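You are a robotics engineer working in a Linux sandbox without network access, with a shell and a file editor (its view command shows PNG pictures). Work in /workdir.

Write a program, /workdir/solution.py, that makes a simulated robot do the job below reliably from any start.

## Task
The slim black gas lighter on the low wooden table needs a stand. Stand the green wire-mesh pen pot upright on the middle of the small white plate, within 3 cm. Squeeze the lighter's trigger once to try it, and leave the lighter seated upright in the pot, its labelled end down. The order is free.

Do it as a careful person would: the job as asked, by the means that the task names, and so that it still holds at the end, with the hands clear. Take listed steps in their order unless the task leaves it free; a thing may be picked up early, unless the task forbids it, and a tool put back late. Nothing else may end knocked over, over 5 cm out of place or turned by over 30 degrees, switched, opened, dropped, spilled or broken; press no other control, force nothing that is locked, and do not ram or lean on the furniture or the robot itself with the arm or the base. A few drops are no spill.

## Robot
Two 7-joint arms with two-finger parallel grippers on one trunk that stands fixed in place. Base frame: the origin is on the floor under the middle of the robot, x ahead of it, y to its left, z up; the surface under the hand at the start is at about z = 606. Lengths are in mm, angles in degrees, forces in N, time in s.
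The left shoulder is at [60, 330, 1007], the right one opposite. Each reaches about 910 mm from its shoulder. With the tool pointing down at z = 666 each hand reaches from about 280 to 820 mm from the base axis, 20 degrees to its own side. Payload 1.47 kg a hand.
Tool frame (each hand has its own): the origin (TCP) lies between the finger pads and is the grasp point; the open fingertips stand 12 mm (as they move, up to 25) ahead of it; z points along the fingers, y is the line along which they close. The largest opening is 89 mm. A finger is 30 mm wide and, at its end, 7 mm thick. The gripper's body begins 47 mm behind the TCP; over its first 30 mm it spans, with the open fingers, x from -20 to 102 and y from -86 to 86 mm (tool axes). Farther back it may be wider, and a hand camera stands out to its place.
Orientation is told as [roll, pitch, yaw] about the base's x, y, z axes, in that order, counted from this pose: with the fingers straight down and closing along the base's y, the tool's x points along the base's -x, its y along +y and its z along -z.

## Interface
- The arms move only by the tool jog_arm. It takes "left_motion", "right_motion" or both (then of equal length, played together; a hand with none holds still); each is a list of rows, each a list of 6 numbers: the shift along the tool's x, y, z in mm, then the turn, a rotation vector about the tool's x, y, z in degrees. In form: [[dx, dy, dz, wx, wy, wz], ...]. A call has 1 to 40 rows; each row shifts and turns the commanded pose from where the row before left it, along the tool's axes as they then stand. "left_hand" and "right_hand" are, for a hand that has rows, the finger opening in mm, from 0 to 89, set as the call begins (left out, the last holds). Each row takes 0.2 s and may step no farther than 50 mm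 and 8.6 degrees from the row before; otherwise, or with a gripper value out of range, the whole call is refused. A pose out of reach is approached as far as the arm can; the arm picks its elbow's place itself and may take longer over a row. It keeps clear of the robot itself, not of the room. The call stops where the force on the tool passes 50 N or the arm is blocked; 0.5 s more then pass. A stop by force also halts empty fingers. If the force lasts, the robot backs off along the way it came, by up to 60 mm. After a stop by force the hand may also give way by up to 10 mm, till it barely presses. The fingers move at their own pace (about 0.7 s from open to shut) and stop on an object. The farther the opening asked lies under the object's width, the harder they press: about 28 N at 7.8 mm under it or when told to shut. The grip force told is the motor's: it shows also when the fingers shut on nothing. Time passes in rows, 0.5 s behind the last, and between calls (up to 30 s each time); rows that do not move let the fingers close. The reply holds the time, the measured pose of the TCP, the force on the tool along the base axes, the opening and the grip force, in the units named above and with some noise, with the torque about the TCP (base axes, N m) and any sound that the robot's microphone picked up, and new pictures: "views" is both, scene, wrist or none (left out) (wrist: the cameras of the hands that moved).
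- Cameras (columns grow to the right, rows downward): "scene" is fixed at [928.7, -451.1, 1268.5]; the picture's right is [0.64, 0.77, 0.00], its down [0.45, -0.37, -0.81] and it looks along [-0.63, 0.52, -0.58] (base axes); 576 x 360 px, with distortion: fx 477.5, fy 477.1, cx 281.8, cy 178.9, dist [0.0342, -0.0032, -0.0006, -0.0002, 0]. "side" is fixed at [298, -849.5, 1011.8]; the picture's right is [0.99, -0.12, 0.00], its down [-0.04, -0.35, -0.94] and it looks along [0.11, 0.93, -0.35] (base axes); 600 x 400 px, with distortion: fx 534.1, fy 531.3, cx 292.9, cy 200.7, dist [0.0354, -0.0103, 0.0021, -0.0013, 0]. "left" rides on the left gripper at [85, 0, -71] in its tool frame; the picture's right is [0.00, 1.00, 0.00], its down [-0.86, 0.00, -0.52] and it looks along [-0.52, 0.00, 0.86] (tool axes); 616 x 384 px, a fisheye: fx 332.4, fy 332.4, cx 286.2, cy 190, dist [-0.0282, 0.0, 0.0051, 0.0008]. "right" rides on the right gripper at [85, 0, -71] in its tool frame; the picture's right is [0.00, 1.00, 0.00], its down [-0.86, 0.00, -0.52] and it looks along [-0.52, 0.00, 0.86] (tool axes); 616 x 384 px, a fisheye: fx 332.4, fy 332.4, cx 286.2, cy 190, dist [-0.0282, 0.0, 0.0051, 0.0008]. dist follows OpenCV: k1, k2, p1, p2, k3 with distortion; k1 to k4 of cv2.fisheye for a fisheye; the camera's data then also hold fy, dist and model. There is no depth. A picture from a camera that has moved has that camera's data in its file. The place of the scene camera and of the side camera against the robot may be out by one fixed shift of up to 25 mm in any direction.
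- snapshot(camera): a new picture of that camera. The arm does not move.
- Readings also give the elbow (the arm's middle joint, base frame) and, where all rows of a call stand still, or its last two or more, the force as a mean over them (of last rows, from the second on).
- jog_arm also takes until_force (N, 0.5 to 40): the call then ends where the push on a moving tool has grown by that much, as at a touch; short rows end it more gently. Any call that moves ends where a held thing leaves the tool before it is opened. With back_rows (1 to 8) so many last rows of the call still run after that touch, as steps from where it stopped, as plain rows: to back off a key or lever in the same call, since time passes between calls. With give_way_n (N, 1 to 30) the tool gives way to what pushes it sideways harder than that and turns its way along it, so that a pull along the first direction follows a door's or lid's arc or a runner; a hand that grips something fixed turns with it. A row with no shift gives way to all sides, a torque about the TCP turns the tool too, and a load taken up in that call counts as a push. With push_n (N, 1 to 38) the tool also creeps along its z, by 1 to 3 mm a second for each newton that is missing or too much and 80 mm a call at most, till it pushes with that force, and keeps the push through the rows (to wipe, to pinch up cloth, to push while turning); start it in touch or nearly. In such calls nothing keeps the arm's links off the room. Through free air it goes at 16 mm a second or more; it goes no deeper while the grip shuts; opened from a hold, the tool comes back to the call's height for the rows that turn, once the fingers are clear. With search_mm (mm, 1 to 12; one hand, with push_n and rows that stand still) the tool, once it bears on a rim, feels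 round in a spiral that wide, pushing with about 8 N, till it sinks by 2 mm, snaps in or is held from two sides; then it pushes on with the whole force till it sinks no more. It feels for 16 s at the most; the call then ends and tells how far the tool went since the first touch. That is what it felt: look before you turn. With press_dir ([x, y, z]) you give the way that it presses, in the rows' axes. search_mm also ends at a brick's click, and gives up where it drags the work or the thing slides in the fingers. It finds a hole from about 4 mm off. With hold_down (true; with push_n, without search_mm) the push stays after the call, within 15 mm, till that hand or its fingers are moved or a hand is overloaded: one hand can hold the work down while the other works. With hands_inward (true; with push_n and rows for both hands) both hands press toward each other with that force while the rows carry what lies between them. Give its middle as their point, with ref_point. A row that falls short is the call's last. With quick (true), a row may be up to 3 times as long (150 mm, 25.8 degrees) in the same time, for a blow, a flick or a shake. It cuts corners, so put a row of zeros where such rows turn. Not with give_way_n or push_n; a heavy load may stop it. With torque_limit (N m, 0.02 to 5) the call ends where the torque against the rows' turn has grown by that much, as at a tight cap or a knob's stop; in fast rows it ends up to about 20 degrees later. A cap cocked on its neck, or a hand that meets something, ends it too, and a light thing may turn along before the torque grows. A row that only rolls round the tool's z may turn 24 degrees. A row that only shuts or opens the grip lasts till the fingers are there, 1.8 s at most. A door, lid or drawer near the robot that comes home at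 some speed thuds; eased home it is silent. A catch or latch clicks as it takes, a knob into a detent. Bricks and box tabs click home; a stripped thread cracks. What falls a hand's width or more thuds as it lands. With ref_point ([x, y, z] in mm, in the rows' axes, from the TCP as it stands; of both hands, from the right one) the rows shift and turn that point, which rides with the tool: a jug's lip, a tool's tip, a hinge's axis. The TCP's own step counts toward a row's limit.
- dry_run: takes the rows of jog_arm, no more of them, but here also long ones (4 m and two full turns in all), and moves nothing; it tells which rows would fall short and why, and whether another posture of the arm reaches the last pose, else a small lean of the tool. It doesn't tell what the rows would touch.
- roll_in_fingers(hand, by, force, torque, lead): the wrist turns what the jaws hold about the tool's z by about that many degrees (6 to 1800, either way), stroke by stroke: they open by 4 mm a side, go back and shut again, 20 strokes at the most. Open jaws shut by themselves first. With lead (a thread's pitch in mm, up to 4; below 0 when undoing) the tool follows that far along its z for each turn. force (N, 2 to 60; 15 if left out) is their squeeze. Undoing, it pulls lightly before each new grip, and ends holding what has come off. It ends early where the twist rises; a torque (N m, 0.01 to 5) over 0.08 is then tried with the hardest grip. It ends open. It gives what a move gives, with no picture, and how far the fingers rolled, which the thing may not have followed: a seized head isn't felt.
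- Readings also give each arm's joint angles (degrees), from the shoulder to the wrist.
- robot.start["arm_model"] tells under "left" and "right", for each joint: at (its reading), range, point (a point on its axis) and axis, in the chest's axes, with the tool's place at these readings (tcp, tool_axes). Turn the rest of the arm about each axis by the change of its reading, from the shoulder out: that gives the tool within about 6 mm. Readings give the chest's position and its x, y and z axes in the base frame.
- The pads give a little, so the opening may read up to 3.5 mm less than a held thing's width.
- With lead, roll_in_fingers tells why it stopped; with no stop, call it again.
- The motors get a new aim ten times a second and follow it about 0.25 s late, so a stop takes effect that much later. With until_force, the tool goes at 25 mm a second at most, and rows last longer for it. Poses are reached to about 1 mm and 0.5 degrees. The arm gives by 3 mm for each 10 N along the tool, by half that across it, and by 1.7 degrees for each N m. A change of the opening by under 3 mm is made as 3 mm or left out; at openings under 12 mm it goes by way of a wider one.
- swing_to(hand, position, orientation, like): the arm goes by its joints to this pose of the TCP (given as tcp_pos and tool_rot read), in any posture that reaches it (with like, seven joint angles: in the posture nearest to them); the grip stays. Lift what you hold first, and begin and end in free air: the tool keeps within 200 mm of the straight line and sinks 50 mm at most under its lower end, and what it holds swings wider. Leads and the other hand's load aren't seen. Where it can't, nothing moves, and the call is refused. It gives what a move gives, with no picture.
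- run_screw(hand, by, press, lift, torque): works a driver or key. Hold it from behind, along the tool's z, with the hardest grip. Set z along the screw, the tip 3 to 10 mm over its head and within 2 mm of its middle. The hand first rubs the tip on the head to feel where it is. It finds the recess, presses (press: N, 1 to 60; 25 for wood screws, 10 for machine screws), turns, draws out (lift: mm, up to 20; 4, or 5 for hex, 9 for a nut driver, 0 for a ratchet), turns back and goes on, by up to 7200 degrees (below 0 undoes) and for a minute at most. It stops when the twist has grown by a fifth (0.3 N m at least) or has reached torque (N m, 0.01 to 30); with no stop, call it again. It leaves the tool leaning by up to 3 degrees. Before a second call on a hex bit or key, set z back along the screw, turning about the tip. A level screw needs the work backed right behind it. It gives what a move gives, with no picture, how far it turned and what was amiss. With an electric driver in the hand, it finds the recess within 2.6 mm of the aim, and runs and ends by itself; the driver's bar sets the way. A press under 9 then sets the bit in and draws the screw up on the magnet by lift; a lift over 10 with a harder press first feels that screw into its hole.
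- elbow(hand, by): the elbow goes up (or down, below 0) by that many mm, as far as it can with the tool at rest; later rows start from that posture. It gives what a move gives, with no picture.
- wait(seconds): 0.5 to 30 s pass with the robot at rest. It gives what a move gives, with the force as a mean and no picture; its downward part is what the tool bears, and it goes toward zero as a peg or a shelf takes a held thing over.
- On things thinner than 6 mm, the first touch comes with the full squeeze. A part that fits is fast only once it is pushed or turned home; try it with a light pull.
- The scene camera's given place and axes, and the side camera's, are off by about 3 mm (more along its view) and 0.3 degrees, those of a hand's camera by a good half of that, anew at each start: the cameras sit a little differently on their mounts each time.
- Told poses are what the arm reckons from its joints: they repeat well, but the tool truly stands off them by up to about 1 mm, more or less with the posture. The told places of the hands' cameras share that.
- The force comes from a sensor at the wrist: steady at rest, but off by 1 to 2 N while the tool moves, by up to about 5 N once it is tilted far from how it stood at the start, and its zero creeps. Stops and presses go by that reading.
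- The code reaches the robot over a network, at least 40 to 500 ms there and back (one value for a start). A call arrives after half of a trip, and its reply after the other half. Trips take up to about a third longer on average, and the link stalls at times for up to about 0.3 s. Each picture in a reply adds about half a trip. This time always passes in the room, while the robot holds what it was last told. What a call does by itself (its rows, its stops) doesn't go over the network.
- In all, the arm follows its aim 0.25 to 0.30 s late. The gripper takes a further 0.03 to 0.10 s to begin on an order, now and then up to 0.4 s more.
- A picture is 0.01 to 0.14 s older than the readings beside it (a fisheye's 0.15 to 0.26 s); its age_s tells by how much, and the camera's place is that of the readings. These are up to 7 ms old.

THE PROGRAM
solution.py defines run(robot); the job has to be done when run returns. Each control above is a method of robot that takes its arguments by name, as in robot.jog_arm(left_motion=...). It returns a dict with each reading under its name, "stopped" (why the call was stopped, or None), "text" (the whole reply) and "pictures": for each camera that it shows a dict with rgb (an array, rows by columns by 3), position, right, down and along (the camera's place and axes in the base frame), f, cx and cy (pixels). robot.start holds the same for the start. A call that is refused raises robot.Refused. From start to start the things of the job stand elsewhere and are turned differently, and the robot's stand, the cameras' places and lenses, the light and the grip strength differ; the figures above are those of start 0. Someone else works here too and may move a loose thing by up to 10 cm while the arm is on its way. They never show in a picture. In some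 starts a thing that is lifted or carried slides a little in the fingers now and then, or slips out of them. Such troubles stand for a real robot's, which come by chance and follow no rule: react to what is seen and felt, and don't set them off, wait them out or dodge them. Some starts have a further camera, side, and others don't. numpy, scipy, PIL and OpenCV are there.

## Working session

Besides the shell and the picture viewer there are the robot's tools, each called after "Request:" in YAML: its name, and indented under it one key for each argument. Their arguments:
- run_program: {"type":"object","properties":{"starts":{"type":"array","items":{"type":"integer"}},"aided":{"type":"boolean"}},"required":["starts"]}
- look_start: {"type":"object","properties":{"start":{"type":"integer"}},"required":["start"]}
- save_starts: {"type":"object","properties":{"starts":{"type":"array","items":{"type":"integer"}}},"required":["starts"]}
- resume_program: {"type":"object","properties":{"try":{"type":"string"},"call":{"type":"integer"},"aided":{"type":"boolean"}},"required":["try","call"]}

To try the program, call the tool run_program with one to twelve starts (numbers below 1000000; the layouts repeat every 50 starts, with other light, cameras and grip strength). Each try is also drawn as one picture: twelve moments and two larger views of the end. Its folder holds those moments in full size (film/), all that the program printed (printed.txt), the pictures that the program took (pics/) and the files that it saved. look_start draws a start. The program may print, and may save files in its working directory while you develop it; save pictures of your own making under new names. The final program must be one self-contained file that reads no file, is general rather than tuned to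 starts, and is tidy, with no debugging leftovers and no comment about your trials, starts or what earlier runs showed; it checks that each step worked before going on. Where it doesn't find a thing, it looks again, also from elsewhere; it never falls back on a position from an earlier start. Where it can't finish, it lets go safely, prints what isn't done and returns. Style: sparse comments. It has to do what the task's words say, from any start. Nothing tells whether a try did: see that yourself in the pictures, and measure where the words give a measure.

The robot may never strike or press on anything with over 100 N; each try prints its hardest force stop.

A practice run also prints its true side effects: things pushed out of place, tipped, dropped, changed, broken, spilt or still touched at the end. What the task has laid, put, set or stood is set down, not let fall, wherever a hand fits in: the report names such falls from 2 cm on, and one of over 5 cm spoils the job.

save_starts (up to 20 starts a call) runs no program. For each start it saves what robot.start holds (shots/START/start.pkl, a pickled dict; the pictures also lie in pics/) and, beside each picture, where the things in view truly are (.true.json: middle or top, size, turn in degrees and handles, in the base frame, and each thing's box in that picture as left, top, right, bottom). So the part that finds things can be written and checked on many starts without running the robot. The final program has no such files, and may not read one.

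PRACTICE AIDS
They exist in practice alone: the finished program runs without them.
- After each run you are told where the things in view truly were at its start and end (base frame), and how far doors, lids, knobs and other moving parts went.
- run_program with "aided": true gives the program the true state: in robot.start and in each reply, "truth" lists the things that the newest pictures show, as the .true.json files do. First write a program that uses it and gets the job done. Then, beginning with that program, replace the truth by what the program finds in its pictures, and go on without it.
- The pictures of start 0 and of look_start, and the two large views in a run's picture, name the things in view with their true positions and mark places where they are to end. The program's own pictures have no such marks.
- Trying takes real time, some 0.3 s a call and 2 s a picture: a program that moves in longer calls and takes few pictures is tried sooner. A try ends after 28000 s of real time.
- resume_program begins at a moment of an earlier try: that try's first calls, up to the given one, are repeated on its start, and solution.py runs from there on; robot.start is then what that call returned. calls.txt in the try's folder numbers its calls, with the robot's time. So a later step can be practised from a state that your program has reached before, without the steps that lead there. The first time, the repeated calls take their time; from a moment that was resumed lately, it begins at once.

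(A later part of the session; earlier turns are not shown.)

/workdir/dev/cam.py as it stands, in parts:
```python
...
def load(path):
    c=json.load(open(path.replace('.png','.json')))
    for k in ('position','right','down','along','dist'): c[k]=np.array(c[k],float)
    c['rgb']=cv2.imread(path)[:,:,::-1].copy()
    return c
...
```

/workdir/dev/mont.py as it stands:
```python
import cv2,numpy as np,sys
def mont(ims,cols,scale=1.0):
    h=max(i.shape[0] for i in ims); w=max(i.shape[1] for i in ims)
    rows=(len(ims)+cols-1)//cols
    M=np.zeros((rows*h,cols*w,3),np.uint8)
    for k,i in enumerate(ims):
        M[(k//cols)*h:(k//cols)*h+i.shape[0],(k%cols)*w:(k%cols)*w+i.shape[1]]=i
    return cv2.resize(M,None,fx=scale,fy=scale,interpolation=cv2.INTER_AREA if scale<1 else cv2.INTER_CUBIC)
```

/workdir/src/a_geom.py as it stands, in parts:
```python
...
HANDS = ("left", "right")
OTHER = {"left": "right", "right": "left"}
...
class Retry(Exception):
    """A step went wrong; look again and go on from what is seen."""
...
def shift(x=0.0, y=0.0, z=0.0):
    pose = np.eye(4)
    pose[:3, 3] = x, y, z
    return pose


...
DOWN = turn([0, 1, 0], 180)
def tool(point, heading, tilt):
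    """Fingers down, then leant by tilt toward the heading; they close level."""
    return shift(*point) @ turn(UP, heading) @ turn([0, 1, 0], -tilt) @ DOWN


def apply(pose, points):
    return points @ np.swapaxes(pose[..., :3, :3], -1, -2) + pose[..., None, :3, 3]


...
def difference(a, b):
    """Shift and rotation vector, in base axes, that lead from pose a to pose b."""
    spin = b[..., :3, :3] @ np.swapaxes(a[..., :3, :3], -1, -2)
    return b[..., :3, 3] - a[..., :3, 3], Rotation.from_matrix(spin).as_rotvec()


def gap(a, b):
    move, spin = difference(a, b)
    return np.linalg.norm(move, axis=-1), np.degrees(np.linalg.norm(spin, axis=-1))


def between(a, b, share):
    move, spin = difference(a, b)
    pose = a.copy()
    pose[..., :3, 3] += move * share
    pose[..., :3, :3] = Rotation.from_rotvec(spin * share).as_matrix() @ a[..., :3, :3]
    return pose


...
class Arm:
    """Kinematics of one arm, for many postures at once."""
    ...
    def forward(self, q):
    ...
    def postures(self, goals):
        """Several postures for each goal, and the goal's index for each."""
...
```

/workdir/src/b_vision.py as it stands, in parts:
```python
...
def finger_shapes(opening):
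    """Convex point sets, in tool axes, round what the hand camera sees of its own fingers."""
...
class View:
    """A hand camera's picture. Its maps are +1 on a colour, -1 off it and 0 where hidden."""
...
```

```bash
cd /workdir; cat > dev/lay.py <<'E'
import pickle,json,glob,numpy as np
def layout(s):
    d=pickle.load(open(f'shots/{s}/start.pkl','rb'))
    T={t['name']:t for f in glob.glob(f'shots/{s}/pics/*.true.json') for t in json.load(open(f))['things'] if 'centre' in t}
    ref={'rice cooker':(815,-240),'paper rice sack':(818,225),'rice storage bin':(808,438),'water pitcher':(477,-500),'steel kettle':(869,10)}
    off=np.median([np.array(T[k]['centre'][:2])-v for k,v in ref.items() if k in T],0)
    return d,T,off
if __name__=='__main__':
  for s in range(30):
    d,T,off=layout(s)
    f=lambda n:'%4d %4d'%tuple(T[n]['centre'][:2])
    print('%2d pot %s plate %s lighter %s yaw %4d off %3d %3d L %4d %4d %4d R %4d %4d %4d'%(s,f('pen pot'),f('small plate'),f('gas lighter'),T['gas lighter']['yaw'],*off,*d['left_tcp_pos'],*d['right_tcp_pos']))
E
python dev/lay.py; python - <<'E'
import pickle
d=pickle.load(open('/workdir/shots/0/start.pkl','rb'))
import json
print([k for k in d]); print(json.dumps(d['arm_model']['left'])); print(d['text'][:1500])
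E
```

```text
 0 pot  318 -282 plate  459   26 lighter  638  227 yaw  -44 off   0   0 L  552  216  860 R  538 -192  872
 1 pot  526 -364 plate  475  -53 lighter  614  154 yaw -142 off   0   0 L  495  115  930 R  543 -365  915
 2 pot  494 -235 plate  520   14 lighter  581  242 yaw  -57 off   0   0 L  549  192  934 R  507 -190  902
 3 pot  509 -170 plate  346 -210 lighter  664  277 yaw   -1 off   0   0 L  558  241  914 R  576 -282  927
 4 pot  557 -241 plate  419  -92 lighter  511  146 yaw   48 off   0   0 L  593  168  910 R  320 -633  937
 5 pot  402 -334 plate  476 -145 lighter  611  329 yaw  -33 off  50   0 L  515  165  945 R  580 -255  937
 6 pot  450 -354 plate  427 -113 lighter  593  184 yaw   10 off   0   0 L  493   77  870 R  374 -271  847
 7 pot  361  -26 plate  586   81 lighter  656  292 yaw   95 off  50  50 L  472  291  954 R  621 -152  931
 8 pot  495 -275 plate  347   46 lighter  419  188 yaw    1 off -50  50 L  545  138  874 R  548 -298  903
 9 pot  306 -187 plate  524  -82 lighter  585   82 yaw -162 off   0   0 L  518  112  885 R  525 -304  934
10 pot  355 -376 plate  489   86 lighter  561  325 yaw -115 off   0 -50 L  595  237  892 R  354 -166  846
11 pot  447 -157 plate  568  115 lighter  493  262 yaw   -6 off   0   0 L  331  210  903 R  551 -161  859
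12 pot  473 -232 plate  449   31 lighter  684  -33 yaw  150 off   0   0 L  528   76  928 R  514 -325  899
13 pot  318 -189 plate  541   -9 lighter  508  315 yaw   53 off   0   0 L  554  321  858 R  563 -134  848
14 pot  477 -182 plate  522  184 lighter  664  245 yaw -120 off   0   0 L  488  335  948 R  610 -214  926
15 pot  296 -224 plate  378  -66 lighter  622  116 yaw   21 off   0   0 L  536  175  933 R  484 -338  948
16 pot  527 -226 plate  353  166 lighter  567   13 yaw   16 off   0   0 L  596  235  861 R  554 -316  939
17 pot  471 -158 plate  353  120 lighter  464  181 yaw -161 off   0   0 L  503  232  954 R  609 -157  869
18 pot  472 -115 plate  446   77 lighter  733  155 yaw -155 off  50  50 L  336  199  906 R  494 -152  933
19 pot  572 -280 plate  556   92 lighter  643  249 yaw  -85 off  50   0 L  520  261  932 R  519 -750  907
20 pot  328 -110 plate  440  139 lighter  638    7 yaw   56 off   0 -50 L  530  168  943 R  601 -206  891
21 pot  436 -364 plate  347 -108 lighter  583   -2 yaw  -37 off   0   0 L  566    0  870 R  366 -282  904
22 pot  390 -302 plate  438  183 lighter  582  -12 yaw  -76 off   0   0 L  623  169  865 R  494 -271  953
23 pot  262   16 plate  324  235 lighter  607   64 yaw   32 off -50  50 L  330  210  945 R  600 -174  875
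24 pot  494 -393 plate  519  150 lighter  644  156 yaw  -64 off   0   0 L  541  120  909 R  355 -163  912
25 pot  350 -362 plate  585  -14 lighter  580  203 yaw  122 off   0   0 L  483  143  940 R  345 -185  870
26 pot  315  -90 plate  561  -64 lighter  475  169 yaw  118 off   0 -50 L  516  239  953 R  365 -138  886
27 pot  472 -162 plate  581   81 lighter  680  282 yaw    0 off   0   0 L  558  242  872 R  595 -215  923
28 pot  323 -164 plate  275   -4 lighter  619  258 yaw -141 off -50  50 L  601  282  862 R  647 -160  864
29 pot  362 -323 plate  347  197 lighter  531  100 yaw   73 off   0   0 L  559  130  867 R  339 -194  938
['stopped', 'text', 'time_s', 'left_tcp_pos', 'left_tool_rot', 'left_ft_force', 'left_moment', 'left_width', 'left_gripper_force', 'left_joint angles', 'left_elbow', 'right_tcp_pos', 'right_tool_rot', 'right_ft_force', 'right_moment', 'right_width', 'right_gripper_force', 'right_joint angles', 'right_elbow', 'chest position', 'chest axes', 'pictures', 'arm_model']
{"at": [-28.39, 19.51, 44.07, 117.13, -17.62, 49.97, -154.46], "range": [[-175.0, 175.0], [-116.0, 118.0], [-175.0, 175.0], [-3.0, 181.0], [-175.0, 175.0], [-95.0, 178.0], [-175.0, 175.0]], "point": [[60.0, 330.0, 0.0], [60.0, 330.0, 0.0], [146.1, 376.5, 276.2], [194.7, 361.3, 263.6], [484.3, 248.9, 99.8], [484.3, 248.9, 99.8], [552.8, 216.1, 2.8]], "axis": [[0.0, 0.0, -1.0], [-0.4755, 0.8797, 0.0], [-0.2938, -0.1588, -0.9426], [0.2351, 0.9438, -0.2322], [-0.6907, 0.3303, 0.6433], [0.431, 0.9023, -0.0006], [0.0003, 0.0005, 1.0]], "slides": [false, false, false, false, false, false, false], "tcp": [552.8, 216.0, -147.0], "tool_axes": [[-1.0, -0.0002, 0.0003], [-0.0002, 1.0, -0.0005], [-0.0003, -0.0005, -1.0]]}
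time_s: 0.0
left_tcp_pos: [552.9, 216.0, 860.0]
left_tool_rot: [0.0, 0.0, 0.0]
left_ft_force: [0.0, 0.0, 0.0]
left_moment: [0.0, 0.0, 0.0]
left_width: 88.7
left_gripper_force: 0.0
left_joint angles: [-28.4, 19.5, 44.1, 117.1, -17.6, 50.0, -154.5]
left_elbow: [195.1, 361.1, 1271.0]
right_tcp_pos: [538.5, -192.2, 872.9]
right_tool_rot: [-0.1, 0.0, -0.2]
right_ft_force: [0.0, 0.0, 0.0]
right_moment: [0.0, 0.0, 0.0]
right_width: 88.7
right_gripper_force: 0.1
right_joint angles: [-47.5, 30.1, 70.3, 116.9, -34.3, 57.2, -139.5]
right_elbow: [205.9, -416.0, 1251.1]
chest position: [0.1, 0.0, 1007.0]
chest axes: [[1.0, 0.0, 0.0], [0.0, 1.0, 0.0], [0.0, 0.0, 1.0]]
```

```bash
cd /workdir; python - <<'E'
import sys; sys.path.insert(0,'dev')
from mont import *
ims=[cv2.imread(f'shots/{s}/pics/000_{h}.png') for s in (11,19,28) for h in ('left','right')]
cv2.imwrite('v/a.png',mont(ims,2))
E
```

```text
(no output)
```

View /workdir/v/a.png

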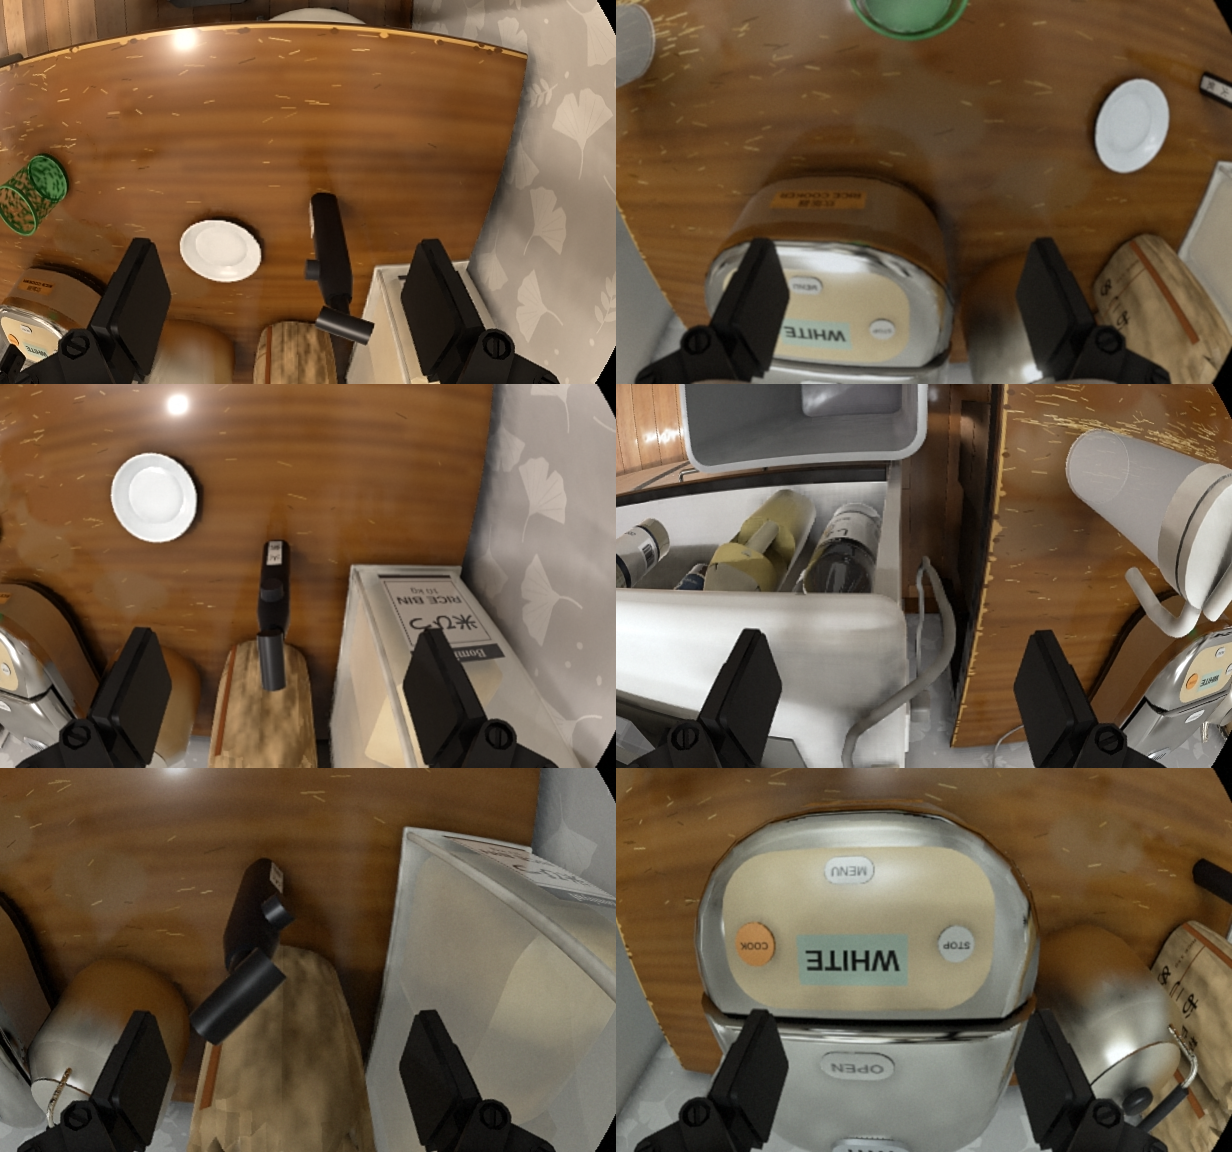

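```bash
cd /workdir; cat > src/d_body.py <<'E'


# ---------------------------------------------------------------- the controls

class Body:
    """The robot's controls in terms of poses."""

    def __init__(self, robot):
        self.robot, self.now = robot, robot.start
        self.arms = {hand: Arm(hand, robot.start) for hand in HANDS}

    def pose(self, hand):
        pose = shift(*self.now[f"{hand}_tcp_pos"])
        pose[:3, :3] = Rotation.from_euler("xyz", self.now[f"{hand}_tool_rot"], degrees=True).as_matrix()
        return pose @ DOWN

    def joints(self, hand):
        return np.radians([self.now[f"{hand}_joint angles"]])

    def width(self, hand):
        return self.now[f"{hand}_width"]

    def balls(self, hand):
        _, centres, radii = self.arms[hand].balls(self.joints(hand), self.width(hand))
        return np.c_[centres[0], radii]

    def jog(self, hand, poses, step=35.0, **options):
        """Go straight from pose to pose. Returns why the robot stopped, if it did."""
        rows, last = [], self.pose(hand)
        for pose in poses:
            distance, angle = gap(last, pose)
            count = int(max(distance, 5 * angle) / step) + 1
            stations = [between(last, pose, share) for share in np.linspace(0, 1, count + 1)]
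            for a, b in zip(stations, stations[1:]):
                rows.append(np.r_[[1] * 3, [np.degrees(1)] * 3]
                            * (np.array(difference(a, b)) @ a[:3, :3]).ravel())
            last = pose
        rows = np.vstack([rows, np.zeros((2, 6))]).tolist()
        for first in range(0, len(rows), 40):
            self.now = self.robot.jog_arm(**{f"{hand}_motion": rows[first:first + 40]}, **options)
            if self.now["stopped"]:
                return self.now["stopped"]
        return None

    def move(self, hand, poses, step=35.0, **options):
        stopped = self.jog(hand, poses, step, **options)
        distance, angle = gap(self.pose(hand), poses[-1])
        if stopped or distance > 6 or angle > 3:
            raise Retry(f"the {hand} hand did not arrive: {stopped or 'out of reach'}")

    def swing(self, hand, pose, posture):
        angles = Rotation.from_matrix((pose @ DOWN)[:3, :3]).as_euler("xyz", degrees=True)
        self.now = self.robot.swing_to(hand=hand, position=pose[:3, 3].tolist(), orientation=angles.tolist(),
                                       like=np.degrees(posture).tolist())
        if self.now["stopped"]:
            raise Retry(f"the {hand} arm's swing was stopped: {self.now['stopped']}")

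    def grip(self, hand, opening):
        self.now = self.robot.jog_arm(**{f"{hand}_motion": [[0.0] * 6] * 3, f"{hand}_hand": opening})
        return self.width(hand)

    def view(self, hand):
        self.now = self.robot.snapshot(camera=hand)
        fingers = [apply(self.pose(hand), shape) for shape in finger_shapes(self.width(hand))]
        return View(self.now["pictures"][hand], fingers, self.balls(OTHER[hand]) + [0, 0, 0, 6])
E
cat > dev/wrap.py <<'E'


import sys as _sys, pickle as _pickle, time as _time, traceback as _tb
class _Spy:
    def __init__(s, robot):
        s._r, s.start, s.Refused, s.log = robot, robot.start, robot.Refused, [('start', {}, robot.start)]
    def __getattr__(s, name):
        def call(**kw):
            try:
                rep = getattr(s._r, name)(**kw)
            except s._r.Refused as e:
                s.log.append((name, kw, str(e))); print('   REFUSED', name, e); raise
            s.log.append((name, kw, rep))
            if name != 'snapshot':
                h = kw.get('hand') or ('left' if 'left_motion' in kw else 'right')
                extra = [l for l in rep['text'].split('\n') if l and not l.startswith(('left_', 'right_', 'chest', 'time', 'stops so far', 'hardest'))]
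                print('   #%d t%.0f %s %s' % (len(s.log) - 1, rep['time_s'], name[:5], h[0]), np.round(rep[h + '_tcp_pos']).astype(int).tolist(), 'J', np.round(rep[h + '_joint angles']).astype(int).tolist(), 'w', rep[h + '_width'], 'F', rep[h + '_ft_force'], *extra)
            return rep
        return call
_run = run
def run(robot):
    global SPY
    out = _sys.stdout; _sys.stdout = open('log.txt', 'w'); SPY = _Spy(robot); t0 = _time.process_time()
    try:
        _run(SPY)
    except Exception:
        print(_tb.format_exc()); print('CRASH')
    finally:
        print('cpu %.0f s, %d calls' % (_time.process_time() - t0, len(SPY.log)))
        _sys.stdout.close(); _sys.stdout = out
        for _, _, rep in SPY.log:
            if isinstance(rep, dict):
                for c in [c for c in rep.get('pictures', {}) if c not in HANDS]: del rep['pictures'][c]
        _pickle.dump(SPY.log, open('log.pkl', 'wb'))
    print(*[l[:150] for l in open('log.txt').read().split('\n') if l and not l.startswith(' ')][-8:], sep='\n')
E
cat > dev/e5.py <<'E'

def run(robot):
    b = Body(robot)
    for h in HANDS:
        arm = b.arms[h]; p = b.pose(h); up = shift(z=max(0, 900 - p[2, 3])) @ p
        ready = tool([390, 190 * arm.side, 960], 0, -15)
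        b.move(h, [up, ready])
    for h in HANDS: b.view(h)
    for x, y, tilt in ((560, 170, -25), (400, 340, -15)):
      for h in HANDS:
        arm = b.arms[h]
        goal = tool([x, y * arm.side, 960], 0, tilt)
        q, _ = arm.postures(goal[None]); d, a = gap(arm.forward(q)[0], goal)
        print(' ', np.round(np.degrees(q)).astype(int).tolist(), np.round(d, 1))
        k = 2 if h == 'left' else 1
        b.swing(h, goal, q[k]); print('  swing err', np.round(np.degrees(b.joints(h)[0] - q[k]), 1), gap(b.pose(h), goal))
      for h in HANDS: b.view(h)
E
cat src/a_geom.py src/b_vision.py src/d_body.py dev/e5.py dev/wrap.py > solution.py
python - <<'E'
import pickle,time
exec(open('/workdir/src/a_geom.py').read())
d=pickle.load(open('/workdir/shots/0/start.pkl','rb'))
for h in HANDS:
    arm=Arm(h,d)
    for x,y,t in ((390,190,-15),(560,170,-25),(400,340,-15)):
        g=tool([x,y*arm.side,960],0,t)
        q,_=arm.postures(g[None]); P,c,r=arm.balls(q,89)
        print(h,x,y); 
        for i in range(len(q)): print('  ',np.round(np.degrees(q[i])).astype(int),np.round(gap(P[i],g),1),'ymax',np.round((c[i,:,1]*arm.side+r).max()))
E
```

```text
left 390 190
   [  63  -13  -40  127   -2   77 -155] [0. 0.] ymax 495.0
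   [  18   -9    1  127    5   77 -162] [0. 0.] ymax 458.0
   [ -20  -12   37  126   11   78 -168] [0. 0.] ymax 425.0
   [ -44  -19   58  126   19   80 -175] [0. 0.] ymax 381.0
   [  16   -9    3  127    6   77 -162] [0. 0.] ymax 456.0
   [  24   -9   -4  127    5   77 -161] [0. 0.] ymax 462.0
left 560 170
   [  36   37  -33   70   21  103 -175] [0. 0.] ymax 359.0
   [  14   33    2   71    6  100 -165] [0. 0.] ymax 413.0
   [  -5   37   31   71   -8  100 -156] [0. 0.] ymax 456.0
   [ -18   44   54   70  -21  103 -147] [0. 0.] ymax 494.0
   [   6   34   13   71    0  100 -162] [0. 0.] ymax 428.0
   [  22   34  -10   71   11  101 -169] [0. 0.] ymax 396.0
left 400 340
   [  43  -16  -41  129  -10   79 -172] [0. 0.] ymax 527.0
   [ -1 -12   0 129   0  78 179] [0. 0.] ymax 466.0
   [-39 -15  34 129   7  78 172] [0. 0.] ymax 441.0
   [-67 -25  58 128  18  81 161] [0. 0.] ymax 427.0
   [ -5 -12   3 129   0  78 178] [0. 0.] ymax 462.0
   [  2 -12  -3 129  -1  78 179] [0. 0.] ymax 470.0
right 390 190
   [  63  -13  -40  127   -2   77 -155] [0. 0.] ymax 495.0
   [  18   -9    1  127    5   77 -162] [0. 0.] ymax 458.0
   [ -20  -12   37  126   11   78 -168] [0. 0.] ymax 425.0
   [ -44  -19   58  126   19   80 -175] [0. 0.] ymax 381.0
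   [  16   -9    4  127    6   77 -162] [0. 0.] ymax 456.0
   [  24   -9   -4  127    5   77 -161] [0. 0.] ymax 462.0
right 560 170
   [  36   37  -33   70   21  103 -175] [0. 0.] ymax 359.0
   [  14   33    2   71    6  100 -165] [0. 0.] ymax 413.0
   [  -5   37   31   71   -8  100 -156] [0. 0.] ymax 456.0
   [ -18   44   54   70  -21  103 -147] [0. 0.] ymax 494.0
   [   6   34   13   71    0  100 -162] [0. 0.] ymax 428.0
   [  22   34  -10   71   11  101 -169] [0. 0.] ymax 396.0
right 400 340
   [  43  -16  -41  129  -10   79 -172] [0. 0.] ymax 527.0
   [ -1 -12   0 129   0  78 179] [0. 0.] ymax 466.0
   [-39 -15  34 129   7  78 172] [0. 0.] ymax 441.0
   [-67 -25  58 128  18  81 161] [0. 0.] ymax 428.0
   [ -5 -12   3 129   0  78 178] [0. 0.] ymax 462.0
   [  2 -12  -3 129  -1  78 179] [0. 0.] ymax 470.0
```

Request:
run_program:
  starts: [60,69,78,54,74,77]
  aided: true

```text
start 60: the program ran to its end; ended at 5 s after 3 calls; force stops 0; side effects: none; picture: runs/007_start60/film.png
truly, at the start (base frame, mm): pen pot middle [355.0, -376.0, 655.0], turned 176.0 degrees; small plate middle [489.0, 86.0, 616.0], turned 166.0 degrees; gas lighter middle [561.0, 325.0, 714.0], turned -115.0 degrees; gas lighter trigger middle [538.0, 336.0, 731.0], slid to -0.0 (shut 0.0, open 2.0); pen pot top [355.0, -376.0, 610.0], turned 176.0 degrees; rice cooker stop key middle [704.0, -229.0, 768.0], slid to -0.0 (shut 0.0, open 2.0); rice cooker menu key middle [663.0, -290.0, 756.0], slid to -0.0 (shut 0.0, open 2.0); rice cooker cook key middle [704.0, -351.0, 768.0], slid to -0.0 (shut 0.0, open 2.0); rice cooker lid release button middle [784.0, -290.0, 790.0], slid to -0.0 (shut 0.0, open 2.0); brown rice bag middle [715.0, 388.0, 719.0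], turned 0.0 degrees; large measuring beaker middle [672.0, 390.0, 1108.0], turned 0.0 degrees; rice bin lid middle [808.0, 388.0, 999.0], turned 0.0 degrees; rice cooker middle [815.0, -290.0, 693.0], turned -90.0 degrees; rice storage bin middle [808.0, 388.0, 798.0], turned 0.0 degrees; paper rice sack middle [818.0, 175.0, 815.0], turned -12.0 degrees; rice cooker lid middle [863.0, -290.0, 766.0], turned to 1.1 degrees (shut 0.0, open 85.0)
truly, at the end (base frame, mm): pen pot middle [355.0, -376.0, 655.0], turned 176.0 degrees; small plate middle [489.0, 86.0, 616.0], turned 166.0 degrees; gas lighter middle [561.0, 325.0, 714.0], turned -115.0 degrees; gas lighter trigger middle [538.0, 336.0, 731.0], slid to -0.0 (shut 0.0, open 2.0); pen pot top [355.0, -376.0, 610.0], turned 176.0 degrees; rice cooker menu key middle [663.0, -290.0, 756.0], slid to -0.0 (shut 0.0, open 2.0); rice cooker stop key middle [704.0, -229.0, 768.0], slid to -0.0 (shut 0.0, open 2.0); large measuring beaker middle [672.0, 390.0, 1108.0], turned 0.0 degrees; water pitcher lid middle [450.0, -550.0, 832.0], turned to -0.0 degrees (shut 0.0, open 100.0); rice cooker cook key middle [704.0, -351.0, 768.0], slid to -0.0 (shut 0.0, open 2.0); rice cooker lid release button middle [784.0, -290.0, 790.0], slid to -0.0 (shut 0.0, open 2.0); water pitcher middle [477.0, -550.0, 719.0], turned 0.0 degrees
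truly, parts that move: gas lighter trigger slides from 0 (shut) to 2 (open) mm: -0 at the start, -0 to -0 on the way, -0 at the end; rice cooker stop key slides from 0 (shut) to 2 (open) mm: -0 at the start, -0 to -0 on the way, -0 at the end; rice cooker menu key slides from 0 (shut) to 2 (open) mm: -0 at the start, -0 to -0 on the way, -0 at the end; rice cooker cook key slides from 0 (shut) to 2 (open) mm: -0 at the start, -0 to -0 on the way, -0 at the end; rice cooker lid release button slides from 0 (shut) to 2 (open) mm: -0 at the start, -0 to -0 on the way, -0 at the end; rice cooker lid turns from 0 (shut) to 85 (open) degrees: 1.1 at the start, 1.1 to 1.1 on the way, 1.1 at the end; water pitcher lid turns from 0 (shut) to 100 (open) degrees: -0 at the start, -0 to -0 on the way, -0 at the end
Traceback (most recent call last):
KeyError: 'left_width'
CRASH
cpu 0 s, 4 calls

start 69: the program ran to its end; ended at 6 s after 3 calls; force stops 0; side effects: none; picture: runs/007_start69/film.png
truly, at the start (base frame, mm): pen pot middle [572.0, -280.0, 655.0], turned 14.0 degrees; small plate middle [556.0, 92.0, 616.0], turned -47.0 degrees; gas lighter middle [643.0, 249.0, 714.0], turned -85.0 degrees; gas lighter trigger middle [618.0, 247.0, 731.0], slid to -0.0 (shut 0.0, open 2.0); pen pot top [572.0, -280.0, 610.0], turned 14.0 degrees; rice cooker menu key middle [713.0, -240.0, 756.0], slid to -0.0 (shut 0.0, open 2.0); rice cooker stop key middle [754.0, -179.0, 768.0], slid to -0.0 (shut 0.0, open 2.0); large measuring beaker middle [722.0, 440.0, 1108.0], turned 0.0 degrees; rice cooker cook key middle [754.0, -301.0, 768.0], slid to -0.0 (shut 0.0, open 2.0); water pitcher lid middle [500.0, -500.0, 832.0], turned to -0.0 degrees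 (shut 0.0, open 100.0); paper rice sack middle [868.0, 225.0, 815.0], turned -12.0 degrees; rice bin lid middle [858.0, 438.0, 999.0], turned 0.0 degrees; brown rice bag middle [765.0, 438.0, 719.0], turned 0.0 degrees; rice cooker lid release button middle [834.0, -240.0, 790.0], slid to -0.0 (shut 0.0, open 2.0); rice storage bin middle [858.0, 438.0, 798.0], turned 0.0 degrees; water pitcher middle [527.0, -500.0, 719.0], turned 0.0 degrees
truly, at the end (base frame, mm): pen pot middle [572.0, -280.0, 655.0], turned 14.0 degrees; small plate middle [556.0, 92.0, 616.0], turned -47.0 degrees; gas lighter middle [643.0, 249.0, 714.0], turned -85.0 degrees; gas lighter trigger middle [618.0, 247.0, 731.0], slid to -0.0 (shut 0.0, open 2.0); pen pot top [572.0, -280.0, 610.0], turned 14.0 degrees; water pitcher lid middle [500.0, -500.0, 832.0], turned to -0.0 degrees (shut 0.0, open 100.0); rice cooker menu key middle [713.0, -240.0, 756.0], slid to -0.0 (shut 0.0, open 2.0); rice cooker stop key middle [754.0, -179.0, 768.0], slid to -0.0 (shut 0.0, open 2.0); water pitcher middle [527.0, -500.0, 719.0], turned 0.0 degrees; rice cooker cook key middle [754.0, -301.0, 768.0], slid to -0.0 (shut 0.0, open 2.0); large measuring beaker middle [722.0, 440.0, 1108.0], turned 0.0 degrees
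truly, parts that move: gas lighter trigger slides from 0 (shut) to 2 (open) mm: -0 at the start, -0 to -0 on the way, -0 at the end; rice cooker menu key slides from 0 (shut) to 2 (open) mm: -0 at the start, -0 to -0 on the way, -0 at the end; rice cooker stop key slides from 0 (shut) to 2 (open) mm: -0 at the start, -0 to -0 on the way, -0 at the end; rice cooker cook key slides from 0 (shut) to 2 (open) mm: -0 at the start, -0 to -0 on the way, -0 at the end; water pitcher lid turns from 0 (shut) to 100 (open) degrees: -0 at the start, -0 to -0 on the way, -0 at the end; rice cooker lid release button slides from 0 (shut) to 2 (open) mm: -0 at the start, -0 to -0 on the way, -0 at the end; rice cooker lid turns from 0 (shut) to 85 (open) degrees: 1.1 at the start, 1.1 to 1.1 on the way, 1.1 at the end
Traceback (most recent call last):
KeyError: 'left_width'
CRASH
cpu 0 s, 4 calls

start 78: the program ran to its end; ended at 5 s after 3 calls; force stops 0; side effects: none; picture: runs/007_start78/film.png
truly, at the start (base frame, mm): pen pot middle [323.0, -164.0, 655.0], turned 161.0 degrees; small plate middle [275.0, -4.0, 616.0], turned -66.0 degrees; gas lighter middle [619.0, 258.0, 714.0], turned -141.0 degrees; gas lighter trigger middle [602.0, 278.0, 731.0], slid to -0.0 (shut 0.0, open 2.0); pen pot top [323.0, -164.0, 610.0], turned 161.0 degrees; rice cooker stop key middle [654.0, -129.0, 768.0], slid to -0.0 (shut 0.0, open 2.0); rice cooker menu key middle [613.0, -190.0, 756.0], slid to -0.0 (shut 0.0, open 2.0); rice cooker cook key middle [654.0, -251.0, 768.0], slid to -0.0 (shut 0.0, open 2.0); rice cooker lid release button middle [734.0, -190.0, 790.0], slid to -0.0 (shut 0.0, open 2.0); large measuring beaker middle [622.0, 490.0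, 1108.0], turned 0.0 degrees; brown rice bag middle [665.0, 488.0, 719.0], turned 0.0 degrees; rice bin lid middle [758.0, 488.0, 999.0], turned 0.0 degrees; paper rice sack middle [768.0, 275.0, 815.0], turned -12.0 degrees; rice cooker middle [765.0, -190.0, 693.0], turned -90.0 degrees; rice cooker lid middle [813.0, -190.0, 766.0], turned to 1.1 degrees (shut 0.0, open 85.0); rice storage bin middle [758.0, 488.0, 798.0], turned 0.0 degrees
truly, at the end (base frame, mm): pen pot middle [323.0, -164.0, 655.0], turned 161.0 degrees; small plate middle [275.0, -4.0, 616.0], turned -66.0 degrees; gas lighter middle [619.0, 258.0, 714.0], turned -141.0 degrees; gas lighter trigger middle [602.0, 278.0, 731.0], slid to -0.0 (shut 0.0, open 2.0); pen pot top [323.0, -164.0, 610.0], turned 161.0 degrees; water pitcher lid middle [400.0, -450.0, 832.0], turned to -0.0 degrees (shut 0.0, open 100.0); rice cooker menu key middle [613.0, -190.0, 756.0], slid to -0.0 (shut 0.0, open 2.0); rice cooker stop key middle [654.0, -129.0, 768.0], slid to -0.0 (shut 0.0, open 2.0); rice cooker cook key middle [654.0, -251.0, 768.0], slid to -0.0 (shut 0.0, open 2.0); water pitcher middle [427.0, -450.0, 719.0], turned 0.0 degrees; rice cooker lid release button middle [734.0, -190.0, 790.0], slid to -0.0 (shut 0.0, open 2.0); large measuring beaker middle [622.0, 490.0, 1108.0], turned 0.0 degrees; paper rice sack middle [768.0, 275.0, 815.0], turned -12.0 degrees; rice cooker middle [765.0, -190.0, 693.0], turned -90.0 degrees
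truly, parts that move: gas lighter trigger slides from 0 (shut) to 2 (open) mm: -0 at the start, -0 to -0 on the way, -0 at the end; rice cooker stop key slides from 0 (shut) to 2 (open) mm: -0 at the start, -0 to -0 on the way, -0 at the end; rice cooker menu key slides from 0 (shut) to 2 (open) mm: -0 at the start, -0 to -0 on the way, -0 at the end; rice cooker cook key slides from 0 (shut) to 2 (open) mm: -0 at the start, -0 to -0 on the way, -0 at the end; rice cooker lid release button slides from 0 (shut) to 2 (open) mm: -0 at the start, -0 to -0 on the way, -0 at the end; rice cooker lid turns from 0 (shut) to 85 (open) degrees: 1.1 at the start, 1.1 to 1.1 on the way, 1.1 at the end; water pitcher lid turns from 0 (shut) to 100 (open) degrees: -0 at the start, -0 to -0 on the way, -0 at the end
Traceback (most recent call last):
KeyError: 'left_width'
CRASH
cpu 0 s, 4 calls

start 54: the program ran to its end; ended at 6 s after 3 calls; force stops 0; side effects: none; picture: runs/007_start54/film.png
truly, at the start (base frame, mm): pen pot middle [557.0, -241.0, 655.0], turned -66.0 degrees; small plate middle [419.0, -92.0, 616.0], turned 86.0 degrees; gas lighter middle [511.0, 146.0, 714.0], turned 48.0 degrees; gas lighter trigger middle [530.0, 128.0, 731.0], slid to -0.0 (shut 0.0, open 2.0); pen pot top [557.0, -241.0, 610.0], turned -66.0 degrees; water pitcher lid middle [450.0, -500.0, 832.0], turned to -0.0 degrees (shut 0.0, open 100.0); water pitcher middle [477.0, -500.0, 719.0], turned 0.0 degrees; microwave cord middle [591.0, -750.0, 782.0]; paper rice sack middle [818.0, 225.0, 815.0], turned -12.0 degrees; large measuring beaker middle [672.0, 440.0, 1108.0], turned 0.0 degrees; brown rice bag middle [715.0, 438.0, 719.0], turned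 0.0 degrees; kettle lid middle [850.0, 15.0, 797.0], turned 0.0 degrees; rice bin lid middle [808.0, 438.0, 999.0], turned 0.0 degrees; soy sauce bottle middle [578.0, -816.0, 642.0], turned -50.0 degrees; rice cooker stop key middle [704.0, -179.0, 768.0], slid to -0.0 (shut 0.0, open 2.0); rice storage bin middle [808.0, 438.0, 798.0], turned 0.0 degrees
truly, at the end (base frame, mm): pen pot middle [557.0, -241.0, 655.0], turned -66.0 degrees; small plate middle [419.0, -92.0, 616.0], turned 86.0 degrees; gas lighter middle [511.0, 146.0, 714.0], turned 48.0 degrees; gas lighter trigger middle [530.0, 128.0, 731.0], slid to -0.0 (shut 0.0, open 2.0); pen pot top [557.0, -241.0, 610.0], turned -66.0 degrees; water pitcher lid middle [450.0, -500.0, 832.0], turned to -0.0 degrees (shut 0.0, open 100.0); rice cooker menu key middle [663.0, -240.0, 756.0], slid to -0.0 (shut 0.0, open 2.0); rice cooker stop key middle [704.0, -179.0, 768.0], slid to -0.0 (shut 0.0, open 2.0); rice cooker cook key middle [704.0, -301.0, 768.0], slid to -0.0 (shut 0.0, open 2.0); water pitcher middle [477.0, -500.0, 719.0], turned 0.0 degrees; large measuring beaker middle [672.0, 440.0, 1108.0], turned 0.0 degrees; rice cooker lid release button middle [784.0, -240.0, 790.0], slid to -0.0 (shut 0.0, open 2.0); sticky note middle [277.0, 532.0, 1213.0], turned 0.0 degrees
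truly, parts that move: gas lighter trigger slides from 0 (shut) to 2 (open) mm: -0 at the start, -0 to -0 on the way, -0 at the end; water pitcher lid turns from 0 (shut) to 100 (open) degrees: -0 at the start, -0 to -0 on the way, -0 at the end; rice cooker stop key slides from 0 (shut) to 2 (open) mm: -0 at the start, -0 to -0 on the way, -0 at the end; rice cooker menu key slides from 0 (shut) to 2 (open) mm: -0 at the start, -0 to -0 on the way, -0 at the end; rice cooker cook key slides from 0 (shut) to 2 (open) mm: -0 at the start, -0 to -0 on the way, -0 at the end; rice cooker lid release button slides from 0 (shut) to 2 (open) mm: -0 at the start, -0 to -0 on the way, -0 at the end
Traceback (most recent call last):
KeyError: 'left_width'
CRASH
cpu 0 s, 4 calls

start 74: the program ran to its end; ended at 5 s after 3 calls; force stops 0; side effects: none; picture: runs/007_start74/film.png
truly, at the start (base frame, mm): pen pot middle [494.0, -393.0, 655.0], turned 1.0 degrees; small plate middle [519.0, 150.0, 616.0], turned 113.0 degrees; gas lighter middle [644.0, 156.0, 714.0], turned -64.0 degrees; gas lighter trigger middle [621.0, 145.0, 731.0], slid to -0.0 (shut 0.0, open 2.0); pen pot top [494.0, -393.0, 610.0], turned 1.0 degrees; paper rice sack middle [818.0, 225.0, 815.0], turned -12.0 degrees; kettle lid middle [850.0, 15.0, 797.0], turned 0.0 degrees; steel kettle middle [869.0, 10.0, 723.0], turned 165.0 degrees; water pitcher lid middle [450.0, -500.0, 832.0], turned to -0.0 degrees (shut 0.0, open 100.0); brown rice bag middle [715.0, 438.0, 719.0], turned 0.0 degrees; rice cooker stop key middle [704.0, -179.0, 768.0], slid to -0.0 (shut 0.0, open 2.0); rice cooker menu key middle [663.0, -240.0, 756.0], slid to -0.0 (shut 0.0,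 open 2.0); rice storage bin middle [808.0, 438.0, 798.0], turned 0.0 degrees; rice bin lid middle [808.0, 438.0, 999.0], turned 0.0 degrees; large measuring beaker middle [672.0, 440.0, 1108.0], turned 0.0 degrees; water pitcher middle [477.0, -500.0, 719.0], turned 0.0 degrees
truly, at the end (base frame, mm): pen pot middle [494.0, -393.0, 655.0], turned 1.0 degrees; small plate middle [519.0, 150.0, 616.0], turned 113.0 degrees; gas lighter middle [644.0, 156.0, 714.0], turned -64.0 degrees; gas lighter trigger middle [621.0, 145.0, 731.0], slid to -0.0 (shut 0.0, open 2.0); pen pot top [494.0, -393.0, 610.0], turned 1.0 degrees; water pitcher lid middle [450.0, -500.0, 832.0], turned to -0.0 degrees (shut 0.0, open 100.0); rice cooker menu key middle [663.0, -240.0, 756.0], slid to -0.0 (shut 0.0, open 2.0); rice cooker stop key middle [704.0, -179.0, 768.0], slid to -0.0 (shut 0.0, open 2.0); rice cooker cook key middle [704.0, -301.0, 768.0], slid to -0.0 (shut 0.0, open 2.0); water pitcher middle [477.0, -500.0, 719.0], turned 0.0 degrees; large measuring beaker middle [672.0, 440.0, 1108.0], turned 0.0 degrees; rice cooker lid release button middle [784.0, -240.0, 790.0], slid to -0.0 (shut 0.0, open 2.0)
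truly, parts that move: gas lighter trigger slides from 0 (shut) to 2 (open) mm: -0 at the start, -0 to -0 on the way, -0 at the end; water pitcher lid turns from 0 (shut) to 100 (open) degrees: -0 at the start, -0 to -0 on the way, -0 at the end; rice cooker stop key slides from 0 (shut) to 2 (open) mm: -0 at the start, -0 to -0 on the way, -0 at the end; rice cooker menu key slides from 0 (shut) to 2 (open) mm: -0 at the start, -0 to -0 on the way, -0 at the end; rice cooker cook key slides from 0 (shut) to 2 (open) mm: -0 at the start, -0 to -0 on the way, -0 at the end; rice cooker lid release button slides from 0 (shut) to 2 (open) mm: -0 at the start, -0 to -0 on the way, -0 at the end
Traceback (most recent call last):
KeyError: 'left_width'
CRASH
cpu 0 s, 4 calls

start 77: the program ran to its end; ended at 5 s after 3 calls; force stops 0; side effects: none; picture: runs/007_start77/film.png
truly, at the start (base frame, mm): pen pot middle [472.0, -162.0, 655.0], turned 31.0 degrees; small plate middle [581.0, 81.0, 616.0], turned 44.0 degrees; gas lighter middle [680.0, 282.0, 714.0], turned 0.0 degrees; gas lighter trigger middle [680.0, 257.0, 731.0], slid to -0.0 (shut 0.0, open 2.0); pen pot top [472.0, -162.0, 610.0], turned 31.0 degrees; rice cooker stop key middle [704.0, -179.0, 768.0], slid to -0.0 (shut 0.0, open 2.0); rice cooker menu key middle [663.0, -240.0, 756.0], slid to -0.0 (shut 0.0, open 2.0); rice cooker cook key middle [704.0, -301.0, 768.0], slid to -0.0 (shut 0.0, open 2.0); rice cooker lid release button middle [784.0, -240.0, 790.0], slid to -0.0 (shut 0.0, open 2.0); rice cooker lid middle [863.0, -240.0, 766.0], turned to 1.1 degrees (shut 0.0, open 85.0); rice cooker middle [815.0, -240.0, 693.0], turned -90.0 degrees; kettle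 lid middle [850.0, 15.0, 797.0], turned 0.0 degrees; large measuring beaker middle [672.0, 440.0, 1108.0], turned 0.0 degrees; brown rice bag middle [715.0, 438.0, 719.0], turned 0.0 degrees; paper rice sack middle [818.0, 225.0, 815.0], turned -12.0 degrees; rice bin lid middle [808.0, 438.0, 999.0], turned 0.0 degrees
truly, at the end (base frame, mm): pen pot middle [472.0, -162.0, 655.0], turned 31.0 degrees; small plate middle [581.0, 81.0, 616.0], turned 44.0 degrees; gas lighter middle [680.0, 282.0, 714.0], turned 0.0 degrees; gas lighter trigger middle [680.0, 257.0, 731.0], slid to -0.0 (shut 0.0, open 2.0); pen pot top [472.0, -162.0, 610.0], turned 31.0 degrees; water pitcher lid middle [450.0, -500.0, 832.0], turned to -0.0 degrees (shut 0.0, open 100.0); rice cooker menu key middle [663.0, -240.0, 756.0], slid to -0.0 (shut 0.0, open 2.0); rice cooker stop key middle [704.0, -179.0, 768.0], slid to -0.0 (shut 0.0, open 2.0); rice cooker cook key middle [704.0, -301.0, 768.0], slid to -0.0 (shut 0.0, open 2.0); water pitcher middle [477.0, -500.0, 719.0], turned 0.0 degrees; large measuring beaker middle [672.0, 440.0, 1108.0], turned 0.0 degrees; rice cooker lid release button middle [784.0, -240.0, 790.0], slid to -0.0 (shut 0.0, open 2.0)
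truly, parts that move: gas lighter trigger slides from 0 (shut) to 2 (open) mm: -0 at the start, -0 to -0 on the way, -0 at the end; rice cooker stop key slides from 0 (shut) to 2 (open) mm: -0 at the start, -0 to -0 on the way, -0 at the end; rice cooker menu key slides from 0 (shut) to 2 (open) mm: -0 at the start, -0 to -0 on the way, -0 at the end; rice cooker cook key slides from 0 (shut) to 2 (open) mm: -0 at the start, -0 to -0 on the way, -0 at the end; rice cooker lid release button slides from 0 (shut) to 2 (open) mm: -0 at the start, -0 to -0 on the way, -0 at the end; rice cooker lid turns from 0 (shut) to 85 (open) degrees: 1.1 at the start, 1.1 to 1.1 on the way, 1.1 at the end; water pitcher lid turns from 0 (shut) to 100 (open) degrees: -0 at the start, -0 to -0 on the way, -0 at the end
Traceback (most recent call last):
KeyError: 'left_width'
CRASH
cpu 0 s, 4 calls
```

```bash
cd /workdir; python - <<'E'
import pickle
L=pickle.load(open('runs/007_start60/log.pkl','rb')); r=L[-1][2]; print(r.keys(), r['text'], {k:v for k,v in r['pictures']['left'].items() if k!='rgb'})
s=open('src/d_body.py').read()
s=s.replace('''        self.now = self.robot.snapshot(camera=hand)
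''','''        picture = self.robot.snapshot(camera=hand)["pictures"][hand]
''').replace('View(self.now["pictures"][hand], fingers','View(picture, fingers')
open('src/d_body.py','w').write(s)
E
cat runs/007_start*/log.txt | grep '#'; cat src/a_geom.py src/b_vision.py src/d_body.py dev/e5.py dev/wrap.py > solution.py
```

```text
dict_keys(['stopped', 'text', 'taken', 'truth', 'pictures']) taken {'position': array([ 325.2,  190.4, 1050. ]), 'right': array([-0.0011,  1.    , -0.0022]), 'down': array([0.9594, 0.0016, 0.282 ]), 'along': array([ 0.282 , -0.0018, -0.9594]), 'f': 332.4, 'cx': 286.2, 'cy': 190.0, 'fy': 332.4, 'dist': array([-0.0282,  0.    ,  0.0051,  0.0008]), 'model': 'fisheye', 'age_s': 0.214}
   #1 t2 jog_a l [390, 190, 960] J [6, -10, 13, 126, 7, 77, -164] w 88.9 F [-0.1, 0.1, -0.2] left joints allow a turn about the tool's z of: [10.0, -340.0]
   #2 t6 jog_a r [390, -190, 960] J [-58, -30, 68, 125, 28, 85, 176] w 88.9 F [0.7, -0.4, -0.1] right joints allow a turn about the tool's z of: [40.0, -360.0]
   #1 t2 jog_a l [390, 190, 960] J [-19, -12, 36, 126, 11, 78, -168] w 88.8 F [0.2, 1.0, 0.0] left joints allow a turn about the tool's z of: [10.0, -360.0]
   #2 t5 jog_a r [390, -190, 960] J [-78, 36, 110, 125, -24, 83, -134] w 88.8 F [0.0, 0.0, 0.2] right joints allow a turn about the tool's z of: [330.0, -90.0]
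   #1 t3 jog_a l [390, 189, 960] J [-32, -14, 48, 126, 14, 79, -171] w 88.7 F [0.4, 0.2, -0.3] left joints allow a turn about the tool's z of: [0.0, -360.0]
   #2 t5 jog_a r [390, -190, 960] J [6, -10, 14, 126, 7, 77, -164] w 88.7 F [0.2, 0.1, -0.2] right joints allow a turn about the tool's z of: [340.0, -10.0]
   #1 t3 jog_a l [390, 189, 960] J [-22, -12, 40, 126, 12, 78, -168] w 88.8 F [0.0, -0.1, 0.3] left joints allow a turn about the tool's z of: [10.0, -360.0]
   #2 t5 jog_a r [390, -190, 960] J [69, -14, -46, 127, -4, 77, -154] w 88.8 F [-0.1, 0.0, 0.1] right joints allow a turn about the tool's z of: [330.0, -90.0]
   #1 t2 jog_a l [390, 190, 960] J [10, -9, 9, 126, 7, 77, -163] w 88.8 F [0.0, 0.1, 0.0] left joints allow a turn about the tool's z of: [10.0, -340.0]
   #2 t5 jog_a r [390, -190, 960] J [-31, -14, 47, 126, 14, 79, -171] w 88.8 F [0.2, 0.0, 0.3] right joints allow a turn about the tool's z of: [360.0, 0.0]
   #1 t2 jog_a l [390, 190, 961] J [69, -14, -46, 127, -4, 77, -153] w 88.7 F [-0.2, 0.0, 0.1] left joints allow a turn about the tool's z of: [90.0, -330.0]
   #2 t4 jog_a r [390, -190, 960] J [-19, -12, 36, 126, 12, 78, -168] w 88.7 F [-0.3, -0.4, 0.3] right joints allow a turn about the tool's z of: [360.0, -10.0]
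```

Request:
run_program:
  starts: [60]
  aided: true

```text
start 60: the program ran to its end; ended at 25 s after 12 calls; force stops 0; side effects: none; picture: runs/008_start60/film.png
truly, at the start (base frame, mm): pen pot middle [355.0, -376.0, 655.0], turned 176.0 degrees; small plate middle [489.0, 86.0, 616.0], turned 166.0 degrees; gas lighter middle [561.0, 325.0, 714.0], turned -115.0 degrees; gas lighter trigger middle [538.0, 336.0, 731.0], slid to -0.0 (shut 0.0, open 2.0); pen pot top [355.0, -376.0, 610.0], turned 176.0 degrees; rice cooker stop key middle [704.0, -229.0, 768.0], slid to -0.0 (shut 0.0, open 2.0); rice cooker menu key middle [663.0, -290.0, 756.0], slid to -0.0 (shut 0.0, open 2.0); rice cooker cook key middle [704.0, -351.0, 768.0], slid to -0.0 (shut 0.0, open 2.0); rice cooker lid release button middle [784.0, -290.0, 790.0], slid to -0.0 (shut 0.0, open 2.0); brown rice bag middle [715.0, 388.0, 719.0], turned 0.0 degrees; large measuring beaker middle [672.0, 390.0, 1108.0], turned 0.0 degrees; rice bin lid middle [808.0, 388.0, 999.0], turned 0.0 degrees; rice cooker middle [815.0, -290.0, 693.0], turned -90.0 degrees; rice storage bin middle [808.0, 388.0, 798.0], turned 0.0 degrees; paper rice sack middle [818.0, 175.0, 815.0], turned -12.0 degrees; rice cooker lid middle [863.0, -290.0, 766.0], turned to 1.1 degrees (shut 0.0, open 85.0)
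truly, at the end (base frame, mm): pen pot middle [355.0, -376.0, 655.0], turned 176.0 degrees; small plate middle [489.0, 86.0, 616.0], turned 166.0 degrees; gas lighter middle [561.0, 325.0, 714.0], turned -115.0 degrees; gas lighter trigger middle [538.0, 336.0, 731.0], slid to -0.0 (shut 0.0, open 2.0); pen pot top [355.0, -376.0, 610.0], turned 176.0 degrees; water pitcher lid middle [450.0, -550.0, 832.0], turned to -0.0 degrees (shut 0.0, open 100.0); large measuring beaker middle [672.0, 390.0, 1108.0], turned 0.0 degrees; water pitcher middle [477.0, -550.0, 719.0], turned 0.0 degrees; rice cooker menu key middle [663.0, -290.0, 756.0], slid to -0.0 (shut 0.0, open 2.0); rice cooker cook key middle [704.0, -351.0, 768.0], slid to -0.0 (shut 0.0, open 2.0); rice cooker stop key middle [704.0, -229.0, 768.0], slid to -0.0 (shut 0.0, open 2.0); brown rice bag middle [715.0, 388.0, 719.0], turned 0.0 degrees; rice bin lid middle [808.0, 388.0, 999.0], turned 0.0 degrees; rice cooker lid release button middle [784.0, -290.0, 790.0], slid to -0.0 (shut 0.0, open 2.0)
truly, parts that move: gas lighter trigger slides from 0 (shut) to 2 (open) mm: -0 at the start, -0 to -0 on the way, -0 at the end; rice cooker stop key slides from 0 (shut) to 2 (open) mm: -0 at the start, -0 to -0 on the way, -0 at the end; rice cooker menu key slides from 0 (shut) to 2 (open) mm: -0 at the start, -0 to -0 on the way, -0 at the end; rice cooker cook key slides from 0 (shut) to 2 (open) mm: -0 at the start, -0 to -0 on the way, -0 at the end; rice cooker lid release button slides from 0 (shut) to 2 (open) mm: -0 at the start, -0 to -0 on the way, -0 at the end; rice cooker lid turns from 0 (shut) to 85 (open) degrees: 1.1 at the start, 1.1 to 1.1 on the way, 1.1 at the end; water pitcher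 lid turns from 0 (shut) to 100 (open) degrees: -0 at the start, -0 to -0 on the way, -0 at the end
cpu 0 s, 13 calls
```

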